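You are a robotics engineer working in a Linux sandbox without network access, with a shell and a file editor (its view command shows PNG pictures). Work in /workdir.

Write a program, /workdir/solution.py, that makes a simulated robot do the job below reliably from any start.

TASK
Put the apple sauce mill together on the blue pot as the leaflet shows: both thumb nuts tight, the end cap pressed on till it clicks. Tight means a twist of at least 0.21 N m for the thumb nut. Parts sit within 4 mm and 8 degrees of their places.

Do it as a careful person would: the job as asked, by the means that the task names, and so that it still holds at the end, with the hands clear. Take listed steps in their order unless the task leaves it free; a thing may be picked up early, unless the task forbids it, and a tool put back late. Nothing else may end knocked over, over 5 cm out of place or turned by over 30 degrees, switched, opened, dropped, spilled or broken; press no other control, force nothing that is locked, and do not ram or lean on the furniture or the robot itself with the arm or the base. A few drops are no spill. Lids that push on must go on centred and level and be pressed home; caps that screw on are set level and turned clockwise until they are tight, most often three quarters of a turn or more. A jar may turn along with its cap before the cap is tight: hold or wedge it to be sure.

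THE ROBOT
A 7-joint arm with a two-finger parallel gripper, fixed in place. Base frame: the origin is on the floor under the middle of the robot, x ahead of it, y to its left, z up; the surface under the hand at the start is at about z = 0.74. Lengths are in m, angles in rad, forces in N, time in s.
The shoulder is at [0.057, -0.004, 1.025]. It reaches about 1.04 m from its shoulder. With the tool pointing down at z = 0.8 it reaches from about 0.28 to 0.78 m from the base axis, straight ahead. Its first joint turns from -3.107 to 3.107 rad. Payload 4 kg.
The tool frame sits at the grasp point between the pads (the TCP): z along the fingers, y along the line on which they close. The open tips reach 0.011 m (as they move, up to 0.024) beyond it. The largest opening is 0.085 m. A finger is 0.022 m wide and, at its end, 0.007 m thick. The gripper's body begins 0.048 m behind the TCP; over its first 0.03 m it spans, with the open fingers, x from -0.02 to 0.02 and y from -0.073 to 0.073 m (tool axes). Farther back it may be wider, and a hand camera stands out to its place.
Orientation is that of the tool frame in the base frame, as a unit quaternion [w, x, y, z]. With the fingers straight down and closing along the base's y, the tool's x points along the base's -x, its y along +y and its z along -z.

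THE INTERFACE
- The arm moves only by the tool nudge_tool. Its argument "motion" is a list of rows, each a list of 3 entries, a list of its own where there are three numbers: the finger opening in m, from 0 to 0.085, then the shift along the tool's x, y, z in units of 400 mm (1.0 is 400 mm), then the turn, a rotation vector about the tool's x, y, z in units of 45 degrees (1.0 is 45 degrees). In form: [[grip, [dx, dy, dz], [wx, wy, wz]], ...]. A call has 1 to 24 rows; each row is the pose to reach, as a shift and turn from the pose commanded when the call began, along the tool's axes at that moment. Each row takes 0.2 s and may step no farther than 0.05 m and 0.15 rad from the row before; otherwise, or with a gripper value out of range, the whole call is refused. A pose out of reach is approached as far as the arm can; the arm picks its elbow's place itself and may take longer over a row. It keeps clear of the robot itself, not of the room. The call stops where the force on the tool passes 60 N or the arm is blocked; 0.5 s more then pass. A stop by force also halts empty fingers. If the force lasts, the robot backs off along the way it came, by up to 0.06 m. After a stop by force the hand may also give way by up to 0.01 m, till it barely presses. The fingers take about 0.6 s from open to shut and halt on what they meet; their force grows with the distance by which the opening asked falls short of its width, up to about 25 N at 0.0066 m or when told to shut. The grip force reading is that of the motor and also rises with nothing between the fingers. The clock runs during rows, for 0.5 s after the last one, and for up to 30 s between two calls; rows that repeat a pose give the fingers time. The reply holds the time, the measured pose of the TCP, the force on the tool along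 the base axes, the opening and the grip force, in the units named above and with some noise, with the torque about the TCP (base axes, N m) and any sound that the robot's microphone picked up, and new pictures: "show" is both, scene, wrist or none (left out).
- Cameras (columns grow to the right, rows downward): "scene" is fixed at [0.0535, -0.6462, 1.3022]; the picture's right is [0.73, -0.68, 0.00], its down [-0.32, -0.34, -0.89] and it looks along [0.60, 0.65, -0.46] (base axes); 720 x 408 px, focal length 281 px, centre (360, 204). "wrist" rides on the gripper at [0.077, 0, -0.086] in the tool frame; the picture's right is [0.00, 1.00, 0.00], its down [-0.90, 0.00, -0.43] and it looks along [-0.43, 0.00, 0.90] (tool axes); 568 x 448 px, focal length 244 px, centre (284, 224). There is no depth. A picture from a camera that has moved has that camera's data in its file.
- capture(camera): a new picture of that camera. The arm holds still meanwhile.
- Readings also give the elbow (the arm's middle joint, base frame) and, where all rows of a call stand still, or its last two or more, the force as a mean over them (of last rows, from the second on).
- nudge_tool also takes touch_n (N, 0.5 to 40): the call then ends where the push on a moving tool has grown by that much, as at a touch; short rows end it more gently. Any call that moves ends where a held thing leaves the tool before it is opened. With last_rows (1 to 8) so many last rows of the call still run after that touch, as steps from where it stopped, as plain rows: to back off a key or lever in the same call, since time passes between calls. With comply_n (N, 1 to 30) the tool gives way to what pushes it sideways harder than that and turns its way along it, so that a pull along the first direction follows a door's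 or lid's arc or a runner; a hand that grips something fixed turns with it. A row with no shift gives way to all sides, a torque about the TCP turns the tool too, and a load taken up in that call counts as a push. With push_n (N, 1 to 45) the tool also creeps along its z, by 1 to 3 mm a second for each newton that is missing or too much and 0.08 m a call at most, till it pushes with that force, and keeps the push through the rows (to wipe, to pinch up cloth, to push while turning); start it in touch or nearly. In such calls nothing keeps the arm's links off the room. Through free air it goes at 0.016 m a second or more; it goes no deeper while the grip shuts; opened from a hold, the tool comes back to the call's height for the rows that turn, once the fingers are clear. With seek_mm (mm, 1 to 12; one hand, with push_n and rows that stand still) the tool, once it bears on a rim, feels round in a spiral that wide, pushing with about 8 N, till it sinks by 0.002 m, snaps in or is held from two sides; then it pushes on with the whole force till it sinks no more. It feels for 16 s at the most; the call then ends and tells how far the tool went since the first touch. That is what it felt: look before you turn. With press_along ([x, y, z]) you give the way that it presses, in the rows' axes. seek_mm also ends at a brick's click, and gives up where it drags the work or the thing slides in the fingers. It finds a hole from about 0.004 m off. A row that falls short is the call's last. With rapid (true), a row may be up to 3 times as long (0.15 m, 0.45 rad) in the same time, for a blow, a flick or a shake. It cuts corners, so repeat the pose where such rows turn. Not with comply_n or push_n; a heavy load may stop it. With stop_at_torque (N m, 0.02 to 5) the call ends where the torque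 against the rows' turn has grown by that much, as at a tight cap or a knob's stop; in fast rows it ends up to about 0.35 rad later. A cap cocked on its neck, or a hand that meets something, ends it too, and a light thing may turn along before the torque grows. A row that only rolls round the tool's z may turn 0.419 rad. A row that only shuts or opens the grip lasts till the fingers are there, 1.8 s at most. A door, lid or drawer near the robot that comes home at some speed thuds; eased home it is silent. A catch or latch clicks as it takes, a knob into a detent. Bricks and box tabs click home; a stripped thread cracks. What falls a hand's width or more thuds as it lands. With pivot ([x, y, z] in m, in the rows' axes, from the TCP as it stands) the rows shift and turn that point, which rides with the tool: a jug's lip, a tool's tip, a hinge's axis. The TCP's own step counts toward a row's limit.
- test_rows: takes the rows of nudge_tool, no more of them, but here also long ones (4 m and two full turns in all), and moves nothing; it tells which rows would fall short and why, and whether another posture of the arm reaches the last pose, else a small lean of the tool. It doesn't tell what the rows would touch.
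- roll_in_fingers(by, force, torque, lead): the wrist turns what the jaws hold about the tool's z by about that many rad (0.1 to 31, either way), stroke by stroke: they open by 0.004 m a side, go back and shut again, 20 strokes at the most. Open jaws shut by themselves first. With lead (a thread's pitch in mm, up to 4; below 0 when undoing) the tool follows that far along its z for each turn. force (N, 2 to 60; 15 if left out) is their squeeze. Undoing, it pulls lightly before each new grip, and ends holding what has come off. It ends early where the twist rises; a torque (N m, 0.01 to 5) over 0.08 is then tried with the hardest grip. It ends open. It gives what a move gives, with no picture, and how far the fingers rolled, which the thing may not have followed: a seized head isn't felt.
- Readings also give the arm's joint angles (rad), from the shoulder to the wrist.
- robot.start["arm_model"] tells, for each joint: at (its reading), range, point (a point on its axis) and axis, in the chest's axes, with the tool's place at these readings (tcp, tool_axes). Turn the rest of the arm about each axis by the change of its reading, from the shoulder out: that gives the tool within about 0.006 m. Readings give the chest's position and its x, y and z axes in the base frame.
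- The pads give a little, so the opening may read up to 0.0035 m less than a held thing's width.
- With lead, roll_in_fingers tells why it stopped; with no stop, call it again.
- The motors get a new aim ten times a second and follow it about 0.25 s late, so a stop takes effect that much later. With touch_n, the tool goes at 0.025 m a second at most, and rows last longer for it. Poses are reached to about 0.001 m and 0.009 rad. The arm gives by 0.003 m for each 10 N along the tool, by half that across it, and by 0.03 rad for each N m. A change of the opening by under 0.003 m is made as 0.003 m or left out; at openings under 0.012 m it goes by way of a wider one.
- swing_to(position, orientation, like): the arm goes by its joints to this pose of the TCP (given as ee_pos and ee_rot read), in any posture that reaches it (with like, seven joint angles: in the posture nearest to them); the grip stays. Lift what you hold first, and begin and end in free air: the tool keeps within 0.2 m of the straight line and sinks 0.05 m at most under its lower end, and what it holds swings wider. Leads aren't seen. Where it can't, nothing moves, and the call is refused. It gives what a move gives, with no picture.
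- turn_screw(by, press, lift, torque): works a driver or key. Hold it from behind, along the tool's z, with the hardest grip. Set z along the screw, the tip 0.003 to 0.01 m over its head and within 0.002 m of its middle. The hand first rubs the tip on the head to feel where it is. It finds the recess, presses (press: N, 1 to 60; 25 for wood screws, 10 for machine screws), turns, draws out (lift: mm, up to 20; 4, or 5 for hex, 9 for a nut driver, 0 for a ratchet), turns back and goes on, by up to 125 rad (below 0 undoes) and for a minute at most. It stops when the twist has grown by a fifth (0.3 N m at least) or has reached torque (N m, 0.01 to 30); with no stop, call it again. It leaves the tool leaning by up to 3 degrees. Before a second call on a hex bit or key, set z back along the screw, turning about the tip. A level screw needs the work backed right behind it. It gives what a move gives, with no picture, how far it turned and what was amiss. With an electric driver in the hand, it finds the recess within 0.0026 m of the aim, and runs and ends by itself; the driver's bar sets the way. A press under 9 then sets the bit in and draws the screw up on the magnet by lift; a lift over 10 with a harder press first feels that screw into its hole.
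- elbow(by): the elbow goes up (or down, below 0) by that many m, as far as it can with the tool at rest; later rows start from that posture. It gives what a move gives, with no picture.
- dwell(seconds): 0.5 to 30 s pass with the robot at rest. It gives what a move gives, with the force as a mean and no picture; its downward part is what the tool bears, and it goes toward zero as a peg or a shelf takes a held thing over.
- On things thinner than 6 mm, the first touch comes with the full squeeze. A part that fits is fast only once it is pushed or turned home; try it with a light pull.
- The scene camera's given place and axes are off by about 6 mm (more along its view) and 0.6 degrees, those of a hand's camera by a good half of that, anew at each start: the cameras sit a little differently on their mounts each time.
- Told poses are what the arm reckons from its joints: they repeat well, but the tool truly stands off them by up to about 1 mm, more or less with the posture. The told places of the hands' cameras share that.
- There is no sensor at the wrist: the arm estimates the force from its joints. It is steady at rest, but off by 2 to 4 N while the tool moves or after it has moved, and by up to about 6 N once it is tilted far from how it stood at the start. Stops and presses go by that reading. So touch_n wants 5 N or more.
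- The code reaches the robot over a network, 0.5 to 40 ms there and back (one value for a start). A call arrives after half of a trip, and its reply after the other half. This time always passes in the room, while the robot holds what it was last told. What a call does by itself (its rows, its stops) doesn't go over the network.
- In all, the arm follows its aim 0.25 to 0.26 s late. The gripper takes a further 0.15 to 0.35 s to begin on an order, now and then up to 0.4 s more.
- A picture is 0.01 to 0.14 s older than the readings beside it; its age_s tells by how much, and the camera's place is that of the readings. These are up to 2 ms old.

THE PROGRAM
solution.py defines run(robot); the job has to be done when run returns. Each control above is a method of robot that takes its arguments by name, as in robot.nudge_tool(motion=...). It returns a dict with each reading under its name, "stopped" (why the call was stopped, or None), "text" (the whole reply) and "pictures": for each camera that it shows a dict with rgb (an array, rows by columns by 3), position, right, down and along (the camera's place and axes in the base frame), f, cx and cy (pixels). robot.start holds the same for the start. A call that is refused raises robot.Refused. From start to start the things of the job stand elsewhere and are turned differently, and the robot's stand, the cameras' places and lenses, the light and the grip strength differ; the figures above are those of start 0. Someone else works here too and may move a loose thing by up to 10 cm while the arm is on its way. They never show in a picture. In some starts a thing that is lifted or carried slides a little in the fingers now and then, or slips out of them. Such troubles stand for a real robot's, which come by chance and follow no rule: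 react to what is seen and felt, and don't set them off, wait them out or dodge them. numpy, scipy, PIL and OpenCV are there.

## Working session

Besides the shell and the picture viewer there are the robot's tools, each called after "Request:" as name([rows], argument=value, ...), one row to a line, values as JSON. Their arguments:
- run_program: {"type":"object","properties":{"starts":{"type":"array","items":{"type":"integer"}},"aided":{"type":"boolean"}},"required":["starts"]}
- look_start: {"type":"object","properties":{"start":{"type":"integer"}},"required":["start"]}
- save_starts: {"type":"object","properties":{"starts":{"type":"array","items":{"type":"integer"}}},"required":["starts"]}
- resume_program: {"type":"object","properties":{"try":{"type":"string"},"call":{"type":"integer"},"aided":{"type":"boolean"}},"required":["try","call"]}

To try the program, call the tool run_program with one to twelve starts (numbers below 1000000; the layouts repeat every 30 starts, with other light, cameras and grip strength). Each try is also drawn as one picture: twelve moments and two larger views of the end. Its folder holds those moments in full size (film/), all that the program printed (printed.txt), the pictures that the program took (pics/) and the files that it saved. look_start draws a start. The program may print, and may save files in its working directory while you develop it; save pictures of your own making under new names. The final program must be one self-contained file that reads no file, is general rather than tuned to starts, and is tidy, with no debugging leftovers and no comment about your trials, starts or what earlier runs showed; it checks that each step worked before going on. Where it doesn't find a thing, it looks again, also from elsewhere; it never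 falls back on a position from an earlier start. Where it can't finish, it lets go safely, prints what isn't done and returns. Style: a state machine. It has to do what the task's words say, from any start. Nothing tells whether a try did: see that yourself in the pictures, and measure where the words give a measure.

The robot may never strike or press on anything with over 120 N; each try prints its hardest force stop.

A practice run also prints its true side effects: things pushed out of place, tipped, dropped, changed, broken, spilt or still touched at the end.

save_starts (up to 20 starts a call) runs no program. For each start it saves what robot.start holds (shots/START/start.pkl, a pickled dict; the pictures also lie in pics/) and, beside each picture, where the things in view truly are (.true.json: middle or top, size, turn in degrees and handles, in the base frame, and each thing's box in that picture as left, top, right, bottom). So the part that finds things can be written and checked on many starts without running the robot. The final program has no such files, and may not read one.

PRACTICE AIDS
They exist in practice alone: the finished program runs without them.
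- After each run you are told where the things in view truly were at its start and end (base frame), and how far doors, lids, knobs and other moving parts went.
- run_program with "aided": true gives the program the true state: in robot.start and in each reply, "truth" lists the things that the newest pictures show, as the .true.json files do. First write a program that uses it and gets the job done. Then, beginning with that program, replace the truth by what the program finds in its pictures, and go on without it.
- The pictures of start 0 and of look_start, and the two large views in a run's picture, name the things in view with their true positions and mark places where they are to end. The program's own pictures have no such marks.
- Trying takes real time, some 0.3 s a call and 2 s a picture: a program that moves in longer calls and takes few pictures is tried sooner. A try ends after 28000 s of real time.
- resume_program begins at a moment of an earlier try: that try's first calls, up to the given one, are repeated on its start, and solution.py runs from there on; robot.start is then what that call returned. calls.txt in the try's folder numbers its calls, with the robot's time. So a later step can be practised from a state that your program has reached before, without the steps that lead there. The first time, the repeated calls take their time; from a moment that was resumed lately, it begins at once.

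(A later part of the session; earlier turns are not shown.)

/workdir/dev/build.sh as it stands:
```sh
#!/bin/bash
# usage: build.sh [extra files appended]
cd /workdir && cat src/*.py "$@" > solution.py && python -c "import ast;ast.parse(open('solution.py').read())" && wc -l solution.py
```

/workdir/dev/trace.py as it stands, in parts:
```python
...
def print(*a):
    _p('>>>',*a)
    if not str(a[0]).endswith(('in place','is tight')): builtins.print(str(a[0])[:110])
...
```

```bash
cd /workdir && sed -n 1500,1830p solution.py
```

```text
        return self.parking(name, self.room([name])) or direct or self.making_room(name)


# ---------------------------------------------------------------- the job

AREA = ((0.2, 1.0), (-0.7, 0.7))
SEARCH_ORDER = ("hopper", "bar", "sleeve", "cap", "first nut", "second nut", "crank", "rotor", "disc")
SURE, LIKELY, FAINT = 0.45, 0.33, 0.15
MEASURED, ADRIFT = 0.3, 0.21
TRIAL_OFFSETS = MM * np.array([(0, 0, 0), (0, 0, 0), (0, 0, 1.4), (0, 0, -1.4), (0.9, 0, 0), (-0.9, 0, 0), (0, 0.9, 0),
                               (0, -0.9, 0), (1.4, 1.4, 0), (-1.4, -1.4, 0), (1.4, -1.4, 0), (-1.4, 1.4, 0)])
LEDGES = (0.035, 0.065, 0.085, 0.105, 0.13)
MIRAGE = lathe([(0, -25), (35, -25), (35, 25), (0, 25)], 12, 10)
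PROOF_TWIST, HARD_TWIST = 0.24, 0.36
NUT_HOME = TABLE + 0.135


def station(reach, side, z, turn, tilt):
    return tool_at((SHOULDER[0] + reach * np.cos(side), reach * np.sin(side), z), side + turn, tilt)


def stations_over(at, z):
    reach, side = min(radius(at), 0.62), bearing(at)
    return [station(reach, side, z + up, turn, 0) for turn, up in ((1.9, 0), (0.65, 0.03), (-0.65, 0), (-1.9, 0.03))]


FIRST_STATIONS = [station(reach, side, 1.0, turn, tilt) for reach, side, turn, tilt in (
    (0.40, 0.42, 0, 0.05), (0.40, -0.55, 0, 0.05), (0.58, -0.5, 0, 0.35), (0.58, -0.1, 0, 0.35), (0.58, 0.3, 0, 0.35),
    (0.52, 0.32, 0.9, 0.55))]
MORE_STATIONS = [station(reach, side, 0.99, turn, tilt) for reach, side, turn, tilt in (
    (0.45, 0.6, 0.4, 0.3), (0.66, 0.55, 0, 0.4), (0.74, 0.3, 0, 0.45), (0.74, 0.0, 0, 0.45), (0.74, -0.3, 0, 0.45),
    (0.66, -0.65, 0, 0.4), (0.45, -0.7, -0.4, 0.3), (0.42, 0.0, 0, 0.2))]


class Trouble(Exception):
    """A step did not go as planned."""


class Job:
    """The state machine. Each state is a method that returns the next state, or None at the end."""

    def __init__(self, robot):
        self.robot = robot
        self.hand = Hand(robot)
        self.world = World(self.hand.tool)
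        self.calibrated = False
        self.surveyed = False
        self.measured_at = None
        self.doubtful = []
        self.dropped = {}
        self.mirages = []
        self.move = None
        self.origin = None
        self.taken = self.held = None
        self.hold_share = 0.0
        self.loose_nuts = []
        self.cap_loose = False
        self.snaps = 0
        self.tries = Counter()

    def run(self):
        state = self.survey
        while state:
            try:
                state = state()
            except (Trouble, self.robot.Refused) as trouble:
                print(f"{state.__name__}: {trouble}")
                state = self.recover if state != self.give_up else None

    def count(self, what, limit):
        """Counts one more try at something; False once there have been too many."""
        self.tries[what] += 1
        return self.tries[what] <= limit

    # ------------------------------------------------------------ moving

    def go(self, goal, **options):
        """Goes straight to a pose; a second call makes up for what a load that has gone leaves over."""
        for _ in range(2):
            if not self.hand.line(goal, **options):
                raise Trouble(self.hand.stopped)
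            if distance(self.hand.tool, goal) < 0.005:
                return

    def cross(self, goal):
        """Goes over the top of whatever stands between, to a pose above goal."""
        hand, holding = self.hand, self.held is not None
        balls = hand_balls(max(hand.width, hand.grip))
        if holding:
            balls = np.vstack([balls, load_balls(kind_of(self.move.name), self.held)])
        if holding and self.hold_share < MEASURED:
            balls = np.vstack([balls, sagging_balls(kind_of(self.move.name), self.held, -goal[2, :3])])
        room = self.world.room([self.move.name] if holding else [])
        ends = room.route(hand.tool, hand.joints, goal, balls)
        if ends is None:
            raise Trouble("no free way")
        if distance(hand.tool, ends[0]) > 0.002 or (not holding and abs(hand.width - hand.grip) > 0.003):
            self.go(ends[0], step=0.025, rest=0)
        postures, gap = room.swings(hand.joints, posture_over(goal, ends[1], hand.joints), balls)
        if gap < 0:
            raise Trouble("no room to swing")
        for T, joints in zip([*map(tool_for, postures[:-1]), ends[1]], postures):
            if not hand.swing(T, joints):
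                raise Trouble(hand.stopped or "the arm does not get there")

    def travel(self, goal):
        self.cross(goal)
        self.go(goal, step=0.02, rest=2)

    def tour(self, stations):
        """Pictures from those stations that can be reached safely."""
        views, room = [], self.world.room()
        self.hand.grip = 0.085
        for T in stations:
            if joints_for(T) is not None and min(room.gaps([T], hand_balls(0.085))) > 0:
                self.travel(T)
                views.append(self.hand.look())
        return views

    # ------------------------------------------------------------ finding

    def survey(self):
        """Looks over the table and finds all that is not yet fitted."""
        world = self.world
        if not self.count(("survey", len(world.fitted)), 14):
            return self.give_up
        views = self.tour(FIRST_STATIONS)
        if not self.calibrated:
            views += self.calibrate(views)
        self.locate(views, SURE)
        lost = self.missing() & set(self.dropped)
        if lost:
            self.look_into_mill(lost)
        if self.missing():
            views += self.tour(MORE_STATIONS)
            self.locate(views, LIKELY)
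        if self.missing():
            self.mirages.clear()
        if not len(world.clutter):
            world.clutter = clutter_in(views, AREA)
        self.surveyed = True
        return self.choose

    def missing(self):
        return set(STEPS) - set(self.world.poses)

    def look_into_mill(self, names):
        """Searches in and on the mill for parts that were dropped."""
        world = self.world
        pot = world.poses["pot"]
        views = self.tour(stations_over(pot[:3, 3], 0.97))
        for view in views:
            for name in set(world.fitted) & {"first nut", "second nut"}:
                view.hide(SHAPES["nut"], world.poses[name])
        self.hide_mirages(views)
        cover, room = apply(pot, world.mill().triangles), world.room()
        for name in names:
            kind = KINDS[kind_of(name)]
            found = [(T, sure) for T, sure in search_on(views, kind, pot[:3, 3], LEDGES, cover) if sure > LIKELY
                     and any(room.hidden(view.tool, apply(T, kind.spots)) < 0.7 for view in views)]
            found += [confirmed(views, kind, world.seat(name) @ rot_z(a), cover=cover) for a in (0, np.pi)]
            T, sure = max(found, key=certainty)
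            if sure > LIKELY:
                world.poses[name] = T
                if name == world.pending()[0] and world.sits_right(name):
                    self.count_as_fitted(name)

    def hide_mirages(self, views):
        for view, at in product(views, self.mirages):
            view.hide(MIRAGE, pose(at))

    def calibrate(self, views):
        """Finds the camera's true place on the hand from pictures of the pot and the bar; gives the new pictures."""
        more = []
        pot, sure = search(views, KINDS["pot"], AREA)
        if sure < FAINT or self.tries["recover"]:
            more = self.tour(MORE_STATIONS)
            pot, sure = search(views + more, KINDS["pot"], AREA)
        if sure < FAINT:
            raise Trouble("the pot is not to be seen")
        self.world.poses["pot"] = pot
        self.world.mark_out()
        more += self.tour(stations_over(pot[:3, 3], 0.94))
        bar, sure = search(views + more, KINDS["bar"], AREA)
        things = [(SHAPES["pot"], pot)] + [(SHAPES["bar"], bar)] * (sure > FAINT)
        self.hand.mount, share = calibrated(views + more, things)
        if share < SURE:
            self.hand.mount = np.eye(4)
            raise Trouble("the pictures do not agree")
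        self.calibrated = True
        return more

    def locate(self, views, enough):
        """Confirms the known parts in these pictures, then searches for the others."""
        world = self.world
        for view in views:
            view.remount(self.hand.mount)
        self.locate_mill(views)
        for searching in (False, True):
            if searching:
                self.hide_mirages(views)
            for name in SEARCH_ORDER:
                kind = KINDS[kind_of(name)]
                if name in world.fitted or searching == (name in world.poses):
                    continue
                if searching:
                    T, sure = self.seek(views, name)
                else:
                    T, sure = confirmed(views, kind, world.poses.pop(name), reaches=WIDE)
                if sure < (enough if searching else LIKELY):
                    continue
                world.poses[name] = T
                if searching and (self.move or name == "hopper" or sure < SURE or lean_of(T) > 1):
                    self.doubtful.append(name)
                for view in views if name != "disc" else ():
                    view.hide(kind.shape, T)
        if self.move is None:
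            world.mark_out()
            self.measured_at = world.poses["pot"]

    def seek(self, views, name):
        """Searches the table for a part: standing, unless it is not found so, falls over easily or was dropped."""
        world, kind = self.world, KINDS[kind_of(name)]
        found = (None, 0.0) if name == "rotor" or name in self.dropped else search(views, kind, AREA)
        if certainty(found) > SURE:
            return found
        areas = [AREA, square(self.dropped[name], 0.17)] if name in self.dropped else [AREA]
        found = [search_any_way(views, kind, area, world.fence[0]) for area in areas]
        return max(((T, sure and sure - world.doubt(name, T)) for T, sure in found), key=certainty)

    def locate_mill(self, views):
        """Finds the mill in these pictures: where it was, or wherever its widest part shows."""
        world = self.world
        pot, shape, widest = world.poses["pot"], world.mill(), "hopper" if world.fitted else "pot"
        guesses = [pot]
        T, sure = search(views, KINDS[widest], AREA, [shift(z=world.poses[widest][2, 3])])
        if sure > FAINT:
            guesses.append(moved(pot, (T - pot)[:3, 3] * [1, 1, 0], wrap(yaw_of(T) - yaw_of(pot), np.pi) * UP))
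        pot, share = max((standing(views, shape, guess) for guess in guesses), key=certainty)
        if share < LIKELY:
            raise Trouble("the mill is not to be seen")
        world.move_mill(pot)
        for view in views:
            view.hide(shape, pot)

    def measure_mill(self):
        """Looks at the mill from all round, which alone tells well how it is turned."""
        world = self.world
        self.locate_mill(self.tour(stations_over(world.poses["pot"][:3, 3], 0.97 if world.fitted else 0.94)))
        self.measured_at = world.poses["pot"]
        return self.choose

    def mill_in_doubt(self):
        pot, before = self.world.poses["pot"], self.measured_at
        return before is None or distance(pot, before) > 0.0025 or abs(wrap(yaw_of(pot) - yaw_of(before))) > 0.01

    def examine(self):
        """Looks at a part from close by and from several sides, to tell how it lies."""
        world, name = self.world, self.doubtful.pop()
        if name not in world.poses:
            return self.choose
        kind, T = KINDS[kind_of(name)], world.poses[name]
        views = self.tour(self.stations_at(name))
        if len(views) > 1:
            area = square(apply(T, kind.spots[0]), 0.4 * kind.size + 0.012)
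            world.poses[name], sure = search_any_way(views, kind, area, known=[confirmed(views, kind, T)])
            real = sure - world.doubt(name, T) > LIKELY
        else:
            real = T[0, 3] < world.fence[0]
        if not real:
            self.dismiss(name, T)
        return self.choose

    def dismiss(self, name, T):
        """Forgets where a part was thought to be, and leaves that place out of the next searches."""
        del self.world.poses[name]
        self.mirages.append(apply(T, KINDS[kind_of(name)].middle))
        self.surveyed = False

    def follow_mill(self, view, **options):
        """Measures the mill in a picture from close by; gives the change of its pose."""
        world = self.world
        pot, share = standing([view], world.mill(), world.poses["pot"], **options)
        if share < 0.25:
            raise Trouble("the mill is not where it was")
        change = pot @ inv(world.poses["pot"])
        world.move_mill(pot)
        return change

    # ------------------------------------------------------------ deciding

    def choose(self):
        world = self.world
        if self.doubtful:
            return self.examine
        if not self.surveyed:
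            return self.survey
        if self.mill_in_doubt():
            return self.measure_mill
        if not world.out_of_reach() and (self.loose_nuts or self.cap_loose):
            return self.run_down if self.loose_nuts else self.press
        if not world.pending() and not self.cap_loose:
            return self.finish
        if self.missing() & set(world.pending()[:1]):
            return self.survey
        move = world.next_move()
        if move is None:
            print("no move is open")
            if not world.out_of_reach():
                self.dismiss(world.pending()[0], world.poses[world.pending()[0]])
            return self.survey
        self.move = move
        return self.approach if self.count(("take", move.name), 16) else self.give_up

    # ------------------------------------------------------------ taking

    def approach(self):
        """Goes in to the part, looking at it twice on the way."""
        hand, world, name, hold = self.hand, self.world, self.move.name, self.move.hold
        A = planned = world.poses[name] @ hold.tool
        hand.grip = hold.opening
        self.travel(drawn_back(A, way_in(A)))
        views = []
        for back in (0.045, 0.0):
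            views.append(hand.look())
            if name == "pot":
                self.follow_mill(views[-1])
            else:
                self.follow_part(name, views)
            A = world.poses[name] @ hold.tool
            if distance(A, planned) > 0.008:
```

```bash
cd /workdir && sed -n 1830,2103p solution.py
```

```text
            if distance(A, planned) > 0.008:
                return self.choose
            if back:
                self.go(drawn_back(A, back), step=0.02, rest=2)
        world.tried.append(A)
        self.go(A, step=0.005, rest=2, touch_n=10)
        return self.grasp

    def follow_part(self, name, views):
        """Measures a loose part in the pictures taken on the way in, unless other things hide it."""
        world, kind = self.world, KINDS[kind_of(name)]
        T = world.poses[name]
        if world.room([name]).hidden(self.hand.tool, apply(T, kind.spots)) > 0.5:
            return
        cover = apply(world.poses["pot"], world.mill().triangles)
        views = views if freedom(kind, T).all() else views[-1:]
        world.poses[name], sure = confirmed(views, kind, T, reaches=WIDE, cover=cover)
        if sure < LIKELY * 0.8:
            world.tried.append(T @ self.move.hold.tool)
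            self.dismiss(name, T)
            raise Trouble(f"the {name} is not where it was")

    def grasp(self):
        hand, name, hold = self.hand, self.move.name, self.move.hold
        hand.set_grip(0.0)
        if not self.gripping():
            raise Trouble(f"the fingers missed the {name}")
        self.origin = self.world.poses[name]
        if self.move.purpose == "drag":
            return self.drag
        self.taken = self.held = inv(hold.tool)
        self.go(moved(hand.tool, 0.04 * way_out(self.origin, hand.tool)), step=0.012, rest=2)
        self.measure_hold(hand.look())
        if self.hold_share > ADRIFT or self.tries["take", name] % 4 == 0:
            return self.carry
        print(f"the {name} has shifted in the fingers")
        self.move = self.move._replace(goal=self.origin, purpose="park")
        return self.set_down

    def gripping(self):
        width = self.move.hold.width
        return max(width - 0.004, 0.001) < self.hand.width < width + 0.004

    def measure_hold(self, view):
        """Finds how the part sits in the fingers now; False if the picture does not tell."""
        name = self.move.name
        if not self.gripping():
            raise Trouble(f"the {name} has left the fingers")
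        held, self.hold_share = held_pose(view, KINDS[kind_of(name)], self.taken)
        if self.hold_share < MEASURED:
            return False
        self.held = held
        if distance(held, self.taken) > 0.004 or np.linalg.norm(turn_between(held, self.taken)) > 0.1:
            self.taken = held
        return True

    def drag(self):
        """Pulls the mill over the table."""
        hand, world = self.hand, self.world
        start = hand.tool
        hand.line(moved(start, (self.move.goal - self.origin)[:3, 3]), step=0.006, rest=2)
        world.move_mill(moved(self.origin, (hand.tool - start)[:3, 3] * [1, 1, 0]))
        self.let_go()
        return self.measure_mill

    def let_go(self):
        self.held = None
        self.hand.set_grip(self.move.hold.opening)
        self.go(drawn_back(self.hand.tool, 0.055), step=0.015, rest=2)

    # ------------------------------------------------------------ placing

    def entry(self):
        return MM * SEATS[kind_of(self.move.name)][1] if self.move.purpose == "fit" else 0.012

    def tool_goal(self, above, aside=(0, 0, 0)):
        """The tool's pose with the part above its goal; aside shifts the part in x and y, and its ends round."""
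        turn = aside[2] / KINDS[kind_of(self.move.name)].size
        return moved(self.move.goal, (*aside[:2], above), turn * UP) @ inv(self.held)

    def carry(self):
        self.cross(self.tool_goal(self.entry() + 0.012))
        self.go(self.hand.tool, rest=1)
        return self.seat if self.move.purpose == "fit" else self.set_down

    def set_down(self):
        """Lowers the part onto the table till it touches, lets go and checks how it stands."""
        hand, world, name = self.hand, self.world, self.move.name
        if self.measure_hold(hand.look()):
            self.go(self.tool_goal(0.02), step=0.02)
        hand.line(self.tool_goal(-0.007), step=0.003, rest=2, touch_n=6)
        T = moved(self.move.goal, (hand.tool @ self.held - self.move.goal)[:3, 3] * [1, 1, 0])
        world.poses[name] = T
        world.parked.add(name)
        self.let_go()
        world.poses[name], sure = confirmed([hand.look()], KINDS[kind_of(name)], T, reaches=WIDE)
        if sure < SURE or lean_of(T) > 1:
            self.doubtful.append(name)
        return self.choose

    def line_up(self):
        """Measures the held part and the mill in one picture, and moves the goal with the mill."""
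        hand, name = self.hand, self.move.name
        view = hand.look()
        if not self.measure_hold(view):
            raise Trouble(f"the {name} does not sit in the fingers as it should")
        cover = apply(hand.tool @ self.held, SHAPES[kind_of(name)].triangles)
        self.move = self.move._replace(goal=self.follow_mill(view, cover=cover) @ self.move.goal)

    def seat(self):
        """Lowers the part into its seat till it touches; where it stays high, tries again a little aside."""
        hand, entry = self.hand, self.entry()
        self.snaps = hand.snaps
        self.line_up()
        for aside in TRIAL_OFFSETS:
            self.go(self.tool_goal(entry + 0.006, aside), step=0.012, rest=2)
            self.line_up()
            self.go(self.tool_goal(entry + 0.002, aside), rest=1)
            if distance(hand.tool, self.tool_goal(entry + 0.002, aside)) > 0.004:
                break
            touched = not hand.line(self.tool_goal(-0.007, aside), step=0.004, rest=2, touch_n=6)
            if not self.gripping():
                raise Trouble(f"the {self.move.name} has left the fingers")
            if touched and (hand.tool @ self.held - self.move.goal)[2, 3] < min(0.5 * entry + 0.0005, 0.0045):
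                return self.release
        self.measured_at = None
        self.go(self.tool_goal(entry + 0.012), step=0.008)
        raise Trouble(f"the {self.move.name} does not go in")

    def release(self):
        """Lets go of the seated part and checks that it has stayed there, from more sides if need be."""
        world, name = self.world, self.move.name
        world.poses[name] = self.move.goal
        self.let_go()
        T = self.in_seat([self.hand.look()], name)
        if T is None:
            T = self.in_seat(self.tour(self.stations_at(name)), name)
        if T is None:
            self.dropped[name] = world.poses.pop(name)[:3, 3]
            raise Trouble(f"the {name} is not in its seat")
        world.poses[name] = T
        self.count_as_fitted(name)
        return self.choose

    def count_as_fitted(self, name):
        self.world.fitted.append(name)
        print(f"the {name} is in place")
        if kind_of(name) == "nut":
            self.loose_nuts.append(name)
        self.cap_loose = name == "cap"

    def stations_at(self, name):
        kind = KINDS[kind_of(name)]
        return self.world.room([name]).stations_round(apply(self.world.poses[name], kind.middle), kind.size)

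    def in_seat(self, views, name):
        """The pose of a part on the mill as the pictures show it; None if it is not seen where it belongs."""
        if not views:
            return None
        world, seat = self.world, self.world.poses[name]
        T, share = seated(views, world.mill(name), world.poses["pot"], KINDS[kind_of(name)], seat)
        return T if share > 0.3 and distance(T, seat) < 0.004 else None

    # ------------------------------------------------------------ making fast

    def upright_over(self, name, height, opening):
        """Brings the upright hand over a fitted part; gives the tool's pose with the TCP height above its foot."""
        world = self.world
        at = world.poses[name][:3, 3] + height * UP
        room = world.room([name])
        options = [tool_at(at, bearing(at) + a) for a in (0, 0.4, -0.4, 0.8, -0.8, 1.2, -1.2)]
        A = min(options, key=lambda T: effort(T) + room.crowding([T], hand_balls(opening)))
        self.hand.grip = opening
        self.travel(lifted(A, 0.03))
        return self.follow_mill(self.hand.look()) @ A

    def run_down(self):
        """Turns a nut down its stud till it resists at the bar."""
        hand, world, name = self.hand, self.world, self.loose_nuts[0]
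        if not self.count(("run down", name), 4):
            return self.give_up
        self.go(self.upright_over(name, NUT_GRIP, 0.04), step=0.005, rest=2, touch_n=10)
        for _ in range(5):
            rolled, resisted = hand.roll(31, PROOF_TWIST)
            to_go = max(world.poses[name][2, 3] - PITCH * rolled / (2 * np.pi) - NUT_HOME, 0)
            world.poses[name] = lifted(world.poses[name], NUT_HOME + to_go - world.poses[name][2, 3])
            if resisted and to_go < 0.0025:
                return self.tighten
            if hand.stopped and not resisted:
                break
        raise Trouble(f"the {name} does not run down its stud")

    def tighten(self):
        """Twists the nut hard, then proves with a fresh grip that more than the twist asked for turns it no farther."""
        hand, name = self.hand, self.loose_nuts[0]
        for _ in range(5):
            hand.roll(2.5, HARD_TWIST)
            rolled, resisted = hand.roll(1, PROOF_TWIST)
            if resisted and rolled < 0.2:
                print(f"the {name} is tight")
                self.loose_nuts.pop(0)
                hand.set_grip(0.04)
                self.go(lifted(hand.tool, 0.04), step=0.015, rest=2)
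                return self.choose
        raise Trouble(f"the {name} has not come tight")

    def press(self):
        """Presses the cap with the shut finger tips till it clicks: first by force, then deeper by position."""
        hand = self.hand
        if not self.count("press", 3):
            return self.give_up
        A = self.upright_over("cap", 0.016 + tip_of(0), 0.0)
        self.go(lifted(A, 0.008), step=0.01)
        if not hand.line(lifted(A, -0.006), step=0.003, rest=0, touch_n=6):
            touch = hand.tool
            if hand.snaps == self.snaps:
                hand.rows([touch] * 15, push_n=45)
            if hand.snaps == self.snaps:
                self.go(lifted(touch, 0.004))
                hand.line(lifted(touch, -0.018), step=0.001, rest=3)
        self.go(lifted(A, 0.04), step=0.015, rest=2)
        if hand.snaps == self.snaps:
            raise Trouble("the cap has not clicked")
        self.cap_loose = False
        return self.choose

    # ------------------------------------------------------------ ending

    def recover(self):
        """Gets the hand free and empty after trouble, and looks again."""
        if not self.count("recover", 40):
            return self.give_up
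        self.surveyed = False
        if self.held is not None:
            name = self.move.name
            if self.gripping() and self.count(("put back", name, self.tries["take", name]), 2):
                self.move = self.move._replace(goal=self.origin, purpose="park")
                return self.carry
            self.world.poses.pop(name, None)
            self.world.parked.discard(name)
            self.dropped[name] = self.hand.tool[:3, 3]
        self.withdraw()
        return self.survey

    def withdraw(self):
        """Lowers what is held till it touches; opens the fingers and draws them back, if they are down among things."""
        hand = self.hand
        if self.held is not None and self.gripping():
            hand.line(lifted(hand.tool, TABLE - hand.tool[2, 3]), step=0.005, touch_n=8)
        self.held = None
        if hand.tool[2, 3] < TABLE + 0.24:
            hand.set_grip(max(hand.grip, min(hand.width + 0.016, 0.085)))
            hand.line(drawn_back(hand.tool, 0.07), step=0.01)

    def finish(self):
        """Takes the hand clear and looks the mill over."""
        views = self.tour(self.stations_at("bar"))
        self.travel(FIRST_STATIONS[3])
        unseen = [name for name in STEPS[4:] if self.in_seat(views, name) is None]
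        if unseen:
            print("not seen in place at the end: " + ", ".join(unseen))
        else:
            print("the mill is together, both nuts are tight and the cap has clicked")

    def give_up(self):
        """Tells what is not done and takes the empty hand clear."""
        undone = [f"tighten the {name}" for name in self.loose_nuts] + ["press the cap on"] * self.cap_loose
        undone += [f"fit the {name}" for name in self.world.pending()]
        print("not done: " + (", ".join(undone) or "a last look at the mill"))
        self.withdraw()


def run(robot):
    Job(robot).run()
```

```bash
cd /workdir; ls runs | tail -12; ls src dev
```

```text
038_start94
038_start95
039_start100
039_start101
039_start102
039_start103
039_start104
039_start105
039_start96
039_start97
039_start98
039_start99
dev:
M0.pkl
Mall.pkl
Ms.pkl
W0.pk
W1.pk
W10.pk
W11.pk
W12.pk
W13.pk
W14.pk
W15.pk
W16.pk
W17.pk
W18.pk
W19.pk
W2.pk
W20.pk
W21.pk
W22.pk
W23.pk
W24.pk
W25.pk
W26.pk
W27.pk
W28.pk
W29.pk
W3.pk
W4.pk
W5.pk
W6.pk
W7.pk
W8.pk
W9.pk
ba.py
ba2.py
base.py
build.sh
c1.py
c2.py
cal.py
crops.py
data.py
drop.py
e1.py
ed.py
env.py
ex1.py
ex2.py
ex3.py
ex4.py
ex5.py
ex6.py
ex7.py
ex8.py
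ex9.py
f1.py
f2.py
f3.py
fast.py
g1.py
h1.py
k1.py
kin.py
lay.py
lib.py
log.sh
m0.py
m1.py
m2.py
m3.py
m4.py
meas.py
mount26.py
old
p1.py
p2.py
q1.py
q2.py
q3.py
q4.py
q5.py
q6.py
show.py
st.py
t1.py
t2.py
tools.py
trace.py
v.py
x.py

src:
10_geometry.py
20_models.py
30_vision.py
35_finder.py
40_hand.py
50_planner.py
60_job.py
```

```bash
cd /workdir && cat dev/trace.py; cat dev/log.sh; for d in runs/03[789]_*; do n=$(grep -c "drag" $d/log.txt); echo "$d $n"; done | awk '$2>0'; ls runs/039_start100
```

```text
# ================= dev tracing
import time, pickle, sys, os
np.set_printoptions(precision=1,suppress=True,linewidth=200)
_NAMES={'mill pot':'pot','mill hopper':'hopper','sieve disc':'disc','mill rotor':'rotor','spacer sleeve':'sleeve','bridge bar':'bar','mill crank':'crank','thumb nut':'nut','end cap':'cap'}
_T={'clock':0,'n':0,'job':None,'pic':0,'truth':None}
import builtins
_log=open('log.txt','w',buffering=1)
def _p(*a): builtins.print('[%4.0f #%d]'%(_T['clock'],_T['n']),*a,file=_log)
def print(*a):
    _p('>>>',*a)
    if not str(a[0]).endswith(('in place','is tight')): builtins.print(str(a[0])[:110])
_take=Hand.take
def take(self,r):
    _take(self,r);self.force=np.array(r['ft_force'],float);_T['clock']=r.get('clock',0);_T['n']+=1
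    extra=[l for l in self.text.split('\n') if l and not l.startswith(('clock','ee_','ft_','wrist_t','grip_w','grasp_f','joint','elbow','chest'))]
    if 'left the tool' in self.text and _T['job']: _p('  DROP',_T['job'].move.name,self.tool[:3,3]*1e3,'from pot %.0f'%(np.linalg.norm((self.tool-_T['job'].world.poses['pot'])[:2,3])*1e3))
    if extra: _p('  TXT',' / '.join(extra)[:420],'| z%.1f F'%(self.tool[2,3]*1e3),self.force,'w%.1f'%(self.width*1e3))
Hand.take=take
_look=Hand.look
def look(self):
    o=self.robot.capture(camera='wrist');pc=o['pictures']['wrist'];_T['n']+=1
    view=View(pc,self.width,self.mount);self.bias=(view.told@inv(CAMERA))[:3,3]-self.reading[:3,3]
    j=_T['job'];_T['pic']+=1;_T['truth']=o.get('truth');view.id=_T['pic']
    pc=dict(pc);pc['rgb']=cv2.imencode('.png',pc['rgb'])[1]
    pickle.dump(dict(pc=pc,tool=self.tool,width=self.width,mount=self.mount,truth=o.get('truth'),poses=dict(j.world.poses),fitted=list(j.world.fitted),held=j.held,move=j.move and (j.move.name,tuple(j.move.hold),j.move.goal,j.move.purpose),state=_T.get('state')),open('v%03d.pkl'%_T['pic'],'wb'))
    return view
Hand.look=look
def _wrap(name):
    f=getattr(Job,name)
    def g(self,*a,**k):
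        _T['job']=self;_T['state']=name;t=time.process_time()
        if name not in('choose','grasp','carry','release','seat'): _p(name.upper(),self.move.name if self.move and name in('approach',) else '')
        r=f(self,*a,**k)
        if name=='choose' and r==self.approach:
            m=self.move;_p('MOVE',m.purpose,m.name,'pitch %.0f cost %.1f'%(np.degrees(m.hold.pitch),m.cost),'lean %.0f>%.0f'%(np.degrees(lean_of(self.world.poses[m.name])),np.degrees(lean_of(m.goal))),'from',self.world.poses[m.name][:3,3]*1e3,'to',m.goal[:3,3]*1e3)
        if name=='survey':
            _p('  found',{k:(v[:3,3]*1e3).round().astype(int).tolist()+([round(np.degrees(lean_of(v)))] if lean_of(v)>.05 else []) for k,v in self.world.poses.items() if k not in self.world.fitted},'cpu %.0f'%(time.process_time()-t))
            pickle.dump(dict(self.world.__dict__,mount=self.hand.mount),open('world%03d.pk'%_T['pic'],'wb'))
        return r
    g.__name__=name;setattr(Job,name,g)
for _n in 'survey examine measure_mill choose approach grasp drag carry set_down seat release run_down tighten press recover finish give_up'.split(): _wrap(_n)
def _d(A,B): return np.r_[(B-A)[:3,3]*1e3,np.degrees(A[:3,:3]@turn_between(A,B))]
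_fitted=fitted
_depth=[0]
def fitted(views,kind,T,*a,**k):
    r=_fitted(views,kind,T,*a,**k)
    if not _depth[0] and kind.name!='ears': _p('  fit',kind.name,'v',views[-1].id,_d(T,r[0]),'share %.2f'%r[1])
    return r
_confirmed=confirmed
def confirmed(views,kind,T,**k):
    _depth[0]+=1;r=_confirmed(views,kind,T,**k);_depth[0]-=1
    if not _depth[0]: _p('  conf',kind.name,'v',views[-1].id,_d(T,r[0]),'sure %.2f'%r[1])
    return r
_search=search
def search(views,kind,*a,**k):
    _depth[0]+=1;r=_search(views,kind,*a,**k);_depth[0]-=1
    _p('  search',kind.name,'%.2f'%r[1],None if r[0] is None else r[0][:3,3]*1e3,'' if r[0] is None else 'lean %.0f yaw %.0f'%(np.degrees(lean_of(r[0])),np.degrees(yaw_of(r[0]))))
    return r
_held=held_pose
def held_pose(view,kind,taken):
    r=_held(view,kind,taken);c=shift(z=-.016)@r[0]@_T['job'].move.hold.tool@shift(z=.016)
    _p('  held v',view.id,_d(np.eye(4),c),'share %.2f w%.1f'%(r[1],view.opening*1e3));return r
_cal=calibrated
def calibrated(v,t):
    r=_cal(v,t);_p('  mount',np.r_[r[0][:3,3],turn_between(np.eye(4),r[0])]*1e3,'%.2f'%r[1]);return r
_st=standing
def standing(views,shape,T,**k):
    r=_st(views,shape,T,**k);_p('  mill v',views[-1].id,_d(T,r[0])[[0,1,5]],'share %.2f'%r[1]);return r
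_se=seated
def seated(views,base,B,kind,T):
    _depth[0]+=1;r=_se(views,base,B,kind,T);_depth[0]-=1
    _p('  seated',kind.name,'v',views[-1].id,_d(T,r[0])[[0,1,5]],'rel',apply(inv(B),r[0][:3,3])[:2]*1e3,'share %.2f'%r[1]);return r
_line=Hand.line
def line(self,goal,*a,**k):
    r=_line(self,goal,*a,**k);j=_T['job']
    if k.get('touch_n') and j and j.held is not None: _p('  lowered',(self.tool@j.held-j.move.goal)[:3,3]*1e3,'stop' if self.stopped else 'free')
    elif not self.stopped and distance(self.tool,goal)>.002 and k.get('rest',1): _p('  short by',(goal-self.tool)[:3,3]*1e3)
    return r
Hand.line=line
_swing=Hand.swing
def swing(self,goal,q):
    q0=self.joints.copy()
    n=_T["n"];r=_swing(self,goal,q)
    if r and np.abs(self.joints-q).max()>.3: _p('  swing ended at',self.joints,'not',q)
    return r
Hand.swing=swing
#!/bin/bash
# log.sh RUN_start  : compact log
grep -v "TXT mean force: [^/]*$" /workdir/runs/$1/log.txt | sed -E 's/the force on the tool changed by as much as was asked; the commanded pose now lies on the row.s line, as far along as the tool got/TOUCH/; s/mean force: [^/]*\/ //; s/ +/ /g; s/\[ /[/g' | cut -c1-${2:-200}
runs/037_start76 1
runs/037_start77 1
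runs/037_start78 1
runs/037_start79 1
runs/037_start81 1
runs/037_start82 1
runs/038_start88 1
runs/038_start89 1
runs/038_start90 1
runs/038_start92 1
runs/038_start94 1
runs/038_start95 1
runs/039_start101 1
runs/039_start104 1
runs/039_start105 1
runs/039_start96 1
calls.txt
film
film.png
log.txt
printed.txt
solution.py
v001.pkl
v002.pkl
v003.pkl
v004.pkl
v005.pkl
v006.pkl
v007.pkl
v008.pkl
v009.pkl
v010.pkl
v011.pkl
v012.pkl
v013.pkl
v014.pkl
v015.pkl
v016.pkl
v017.pkl
v018.pkl
v019.pkl
v020.pkl
v021.pkl
v022.pkl
v023.pkl
v024.pkl
v025.pkl
v026.pkl
v027.pkl
v028.pkl
v029.pkl
v030.pkl
v031.pkl
v032.pkl
v033.pkl
v034.pkl
v035.pkl
v036.pkl
v037.pkl
v038.pkl
v039.pkl
v040.pkl
v041.pkl
v042.pkl
v043.pkl
v044.pkl
v045.pkl
v046.pkl
v047.pkl
v048.pkl
v049.pkl
v050.pkl
v051.pkl
v052.pkl
v053.pkl
v054.pkl
v055.pkl
v056.pkl
v057.pkl
v058.pkl
v059.pkl
v060.pkl
v061.pkl
v062.pkl
v063.pkl
v064.pkl
v065.pkl
v066.pkl
v067.pkl
v068.pkl
v069.pkl
v070.pkl
v071.pkl
v072.pkl
v073.pkl
v074.pkl
v075.pkl
v076.pkl
v077.pkl
v078.pkl
world010.pk
```

```bash
cd /workdir && for d in runs/03[789]_*; do grep "MOVE drag" $d/log.txt | python -c "
import sys,re,numpy as np
for l in sys.stdin:
    a=re.findall(r'\[([^\]#]*)\]',l)
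    p,q=[np.array(x.split(),float) for x in a[-2:]]
    print('$d',p[:2],q[:2],'%.0f mm'%np.linalg.norm(p-q))
"; done; cat runs/039_start96/printed.txt; ls start0 start0/pics
```

```text
runs/037_start76 [734.9  92.1] [704.7  66. ] 40 mm
runs/037_start77 [679.6 189.5] [661.2 181.7] 20 mm
runs/037_start78 [704.7 165. ] [622.7  91.7] 110 mm
runs/037_start79 [768.5  37.8] [718.8  14.3] 55 mm
runs/037_start81 [720.8 163.2] [623.6  84.6] 125 mm
runs/037_start82 [739.8 101.6] [704.1  83.4] 40 mm
runs/038_start88 [774.   18.7] [723.  -12.8] 60 mm
runs/038_start89 [738.6  74.1] [716.   63.5] 25 mm
runs/038_start90 [744.4 127.3] [629.9  46.7] 140 mm
runs/038_start92 [690.   97.9] [656.8  75.6] 40 mm
runs/038_start94 [710.9 231.1] [675.4 203.3] 45 mm
runs/038_start95 [757.5 149.6] [716.2 113.3] 55 mm
runs/039_start101 [733.7  13.1] [715.5   4.7] 20 mm
runs/039_start104 [727.2  64. ] [699.2  53.3] 30 mm
runs/039_start105 [683.8 159.5] [617.9 265.7] 125 mm
runs/039_start96 [754.7 149. ] [711.6  69.9] 90 mm
the mill is together, both nuts are tight and the cap has clicked
start0:
pics

start0/pics:
000_scene.json
000_scene.png
000_wrist.json
000_wrist.png
```

View /workdir/start0/pics/000_scene.png

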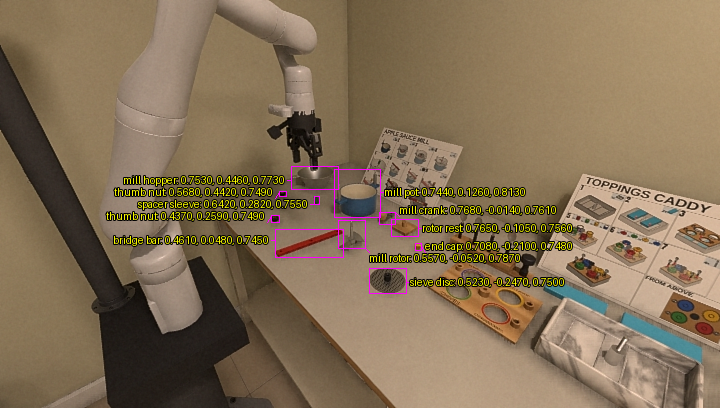

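```bash
cd /workdir && python - <<'E'
p='src/10_geometry.py'
s=open(p).read()
doc='''"""Puts the apple sauce mill together on the blue pot.

The hand's camera finds the parts by laying models of them on the edges in its pictures. A planner picks holds and
ways that keep clear of the rest, and the state machine Job takes, seats and checks each part in the leaflet's order,
tightens the two nuts and presses the cap on.
"""

'''
if not s.startswith('"""'): open(p,'w').write(doc+s)
E
dev/build.sh && awk 'length>120' solution.py | wc -l && head -12 solution.py && python -c "import solution; print('ok')" && cp solution.py dev/old/solution_040.py; df -h /workdir | tail -1
```

```text
2110 solution.py
0
"""Puts the apple sauce mill together on the blue pot.

The hand's camera finds the parts by laying models of them on the edges in its pictures. A planner picks holds and
ways that keep clear of the rest, and the state machine Job takes, seats and checks each part in the leaflet's order,
tightens the two nuts and presses the cap on.
"""

from collections import Counter, namedtuple
from functools import cached_property
from itertools import product

import cv2
ok
/dev/vda        252G  7.0G   75G   9% /
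```

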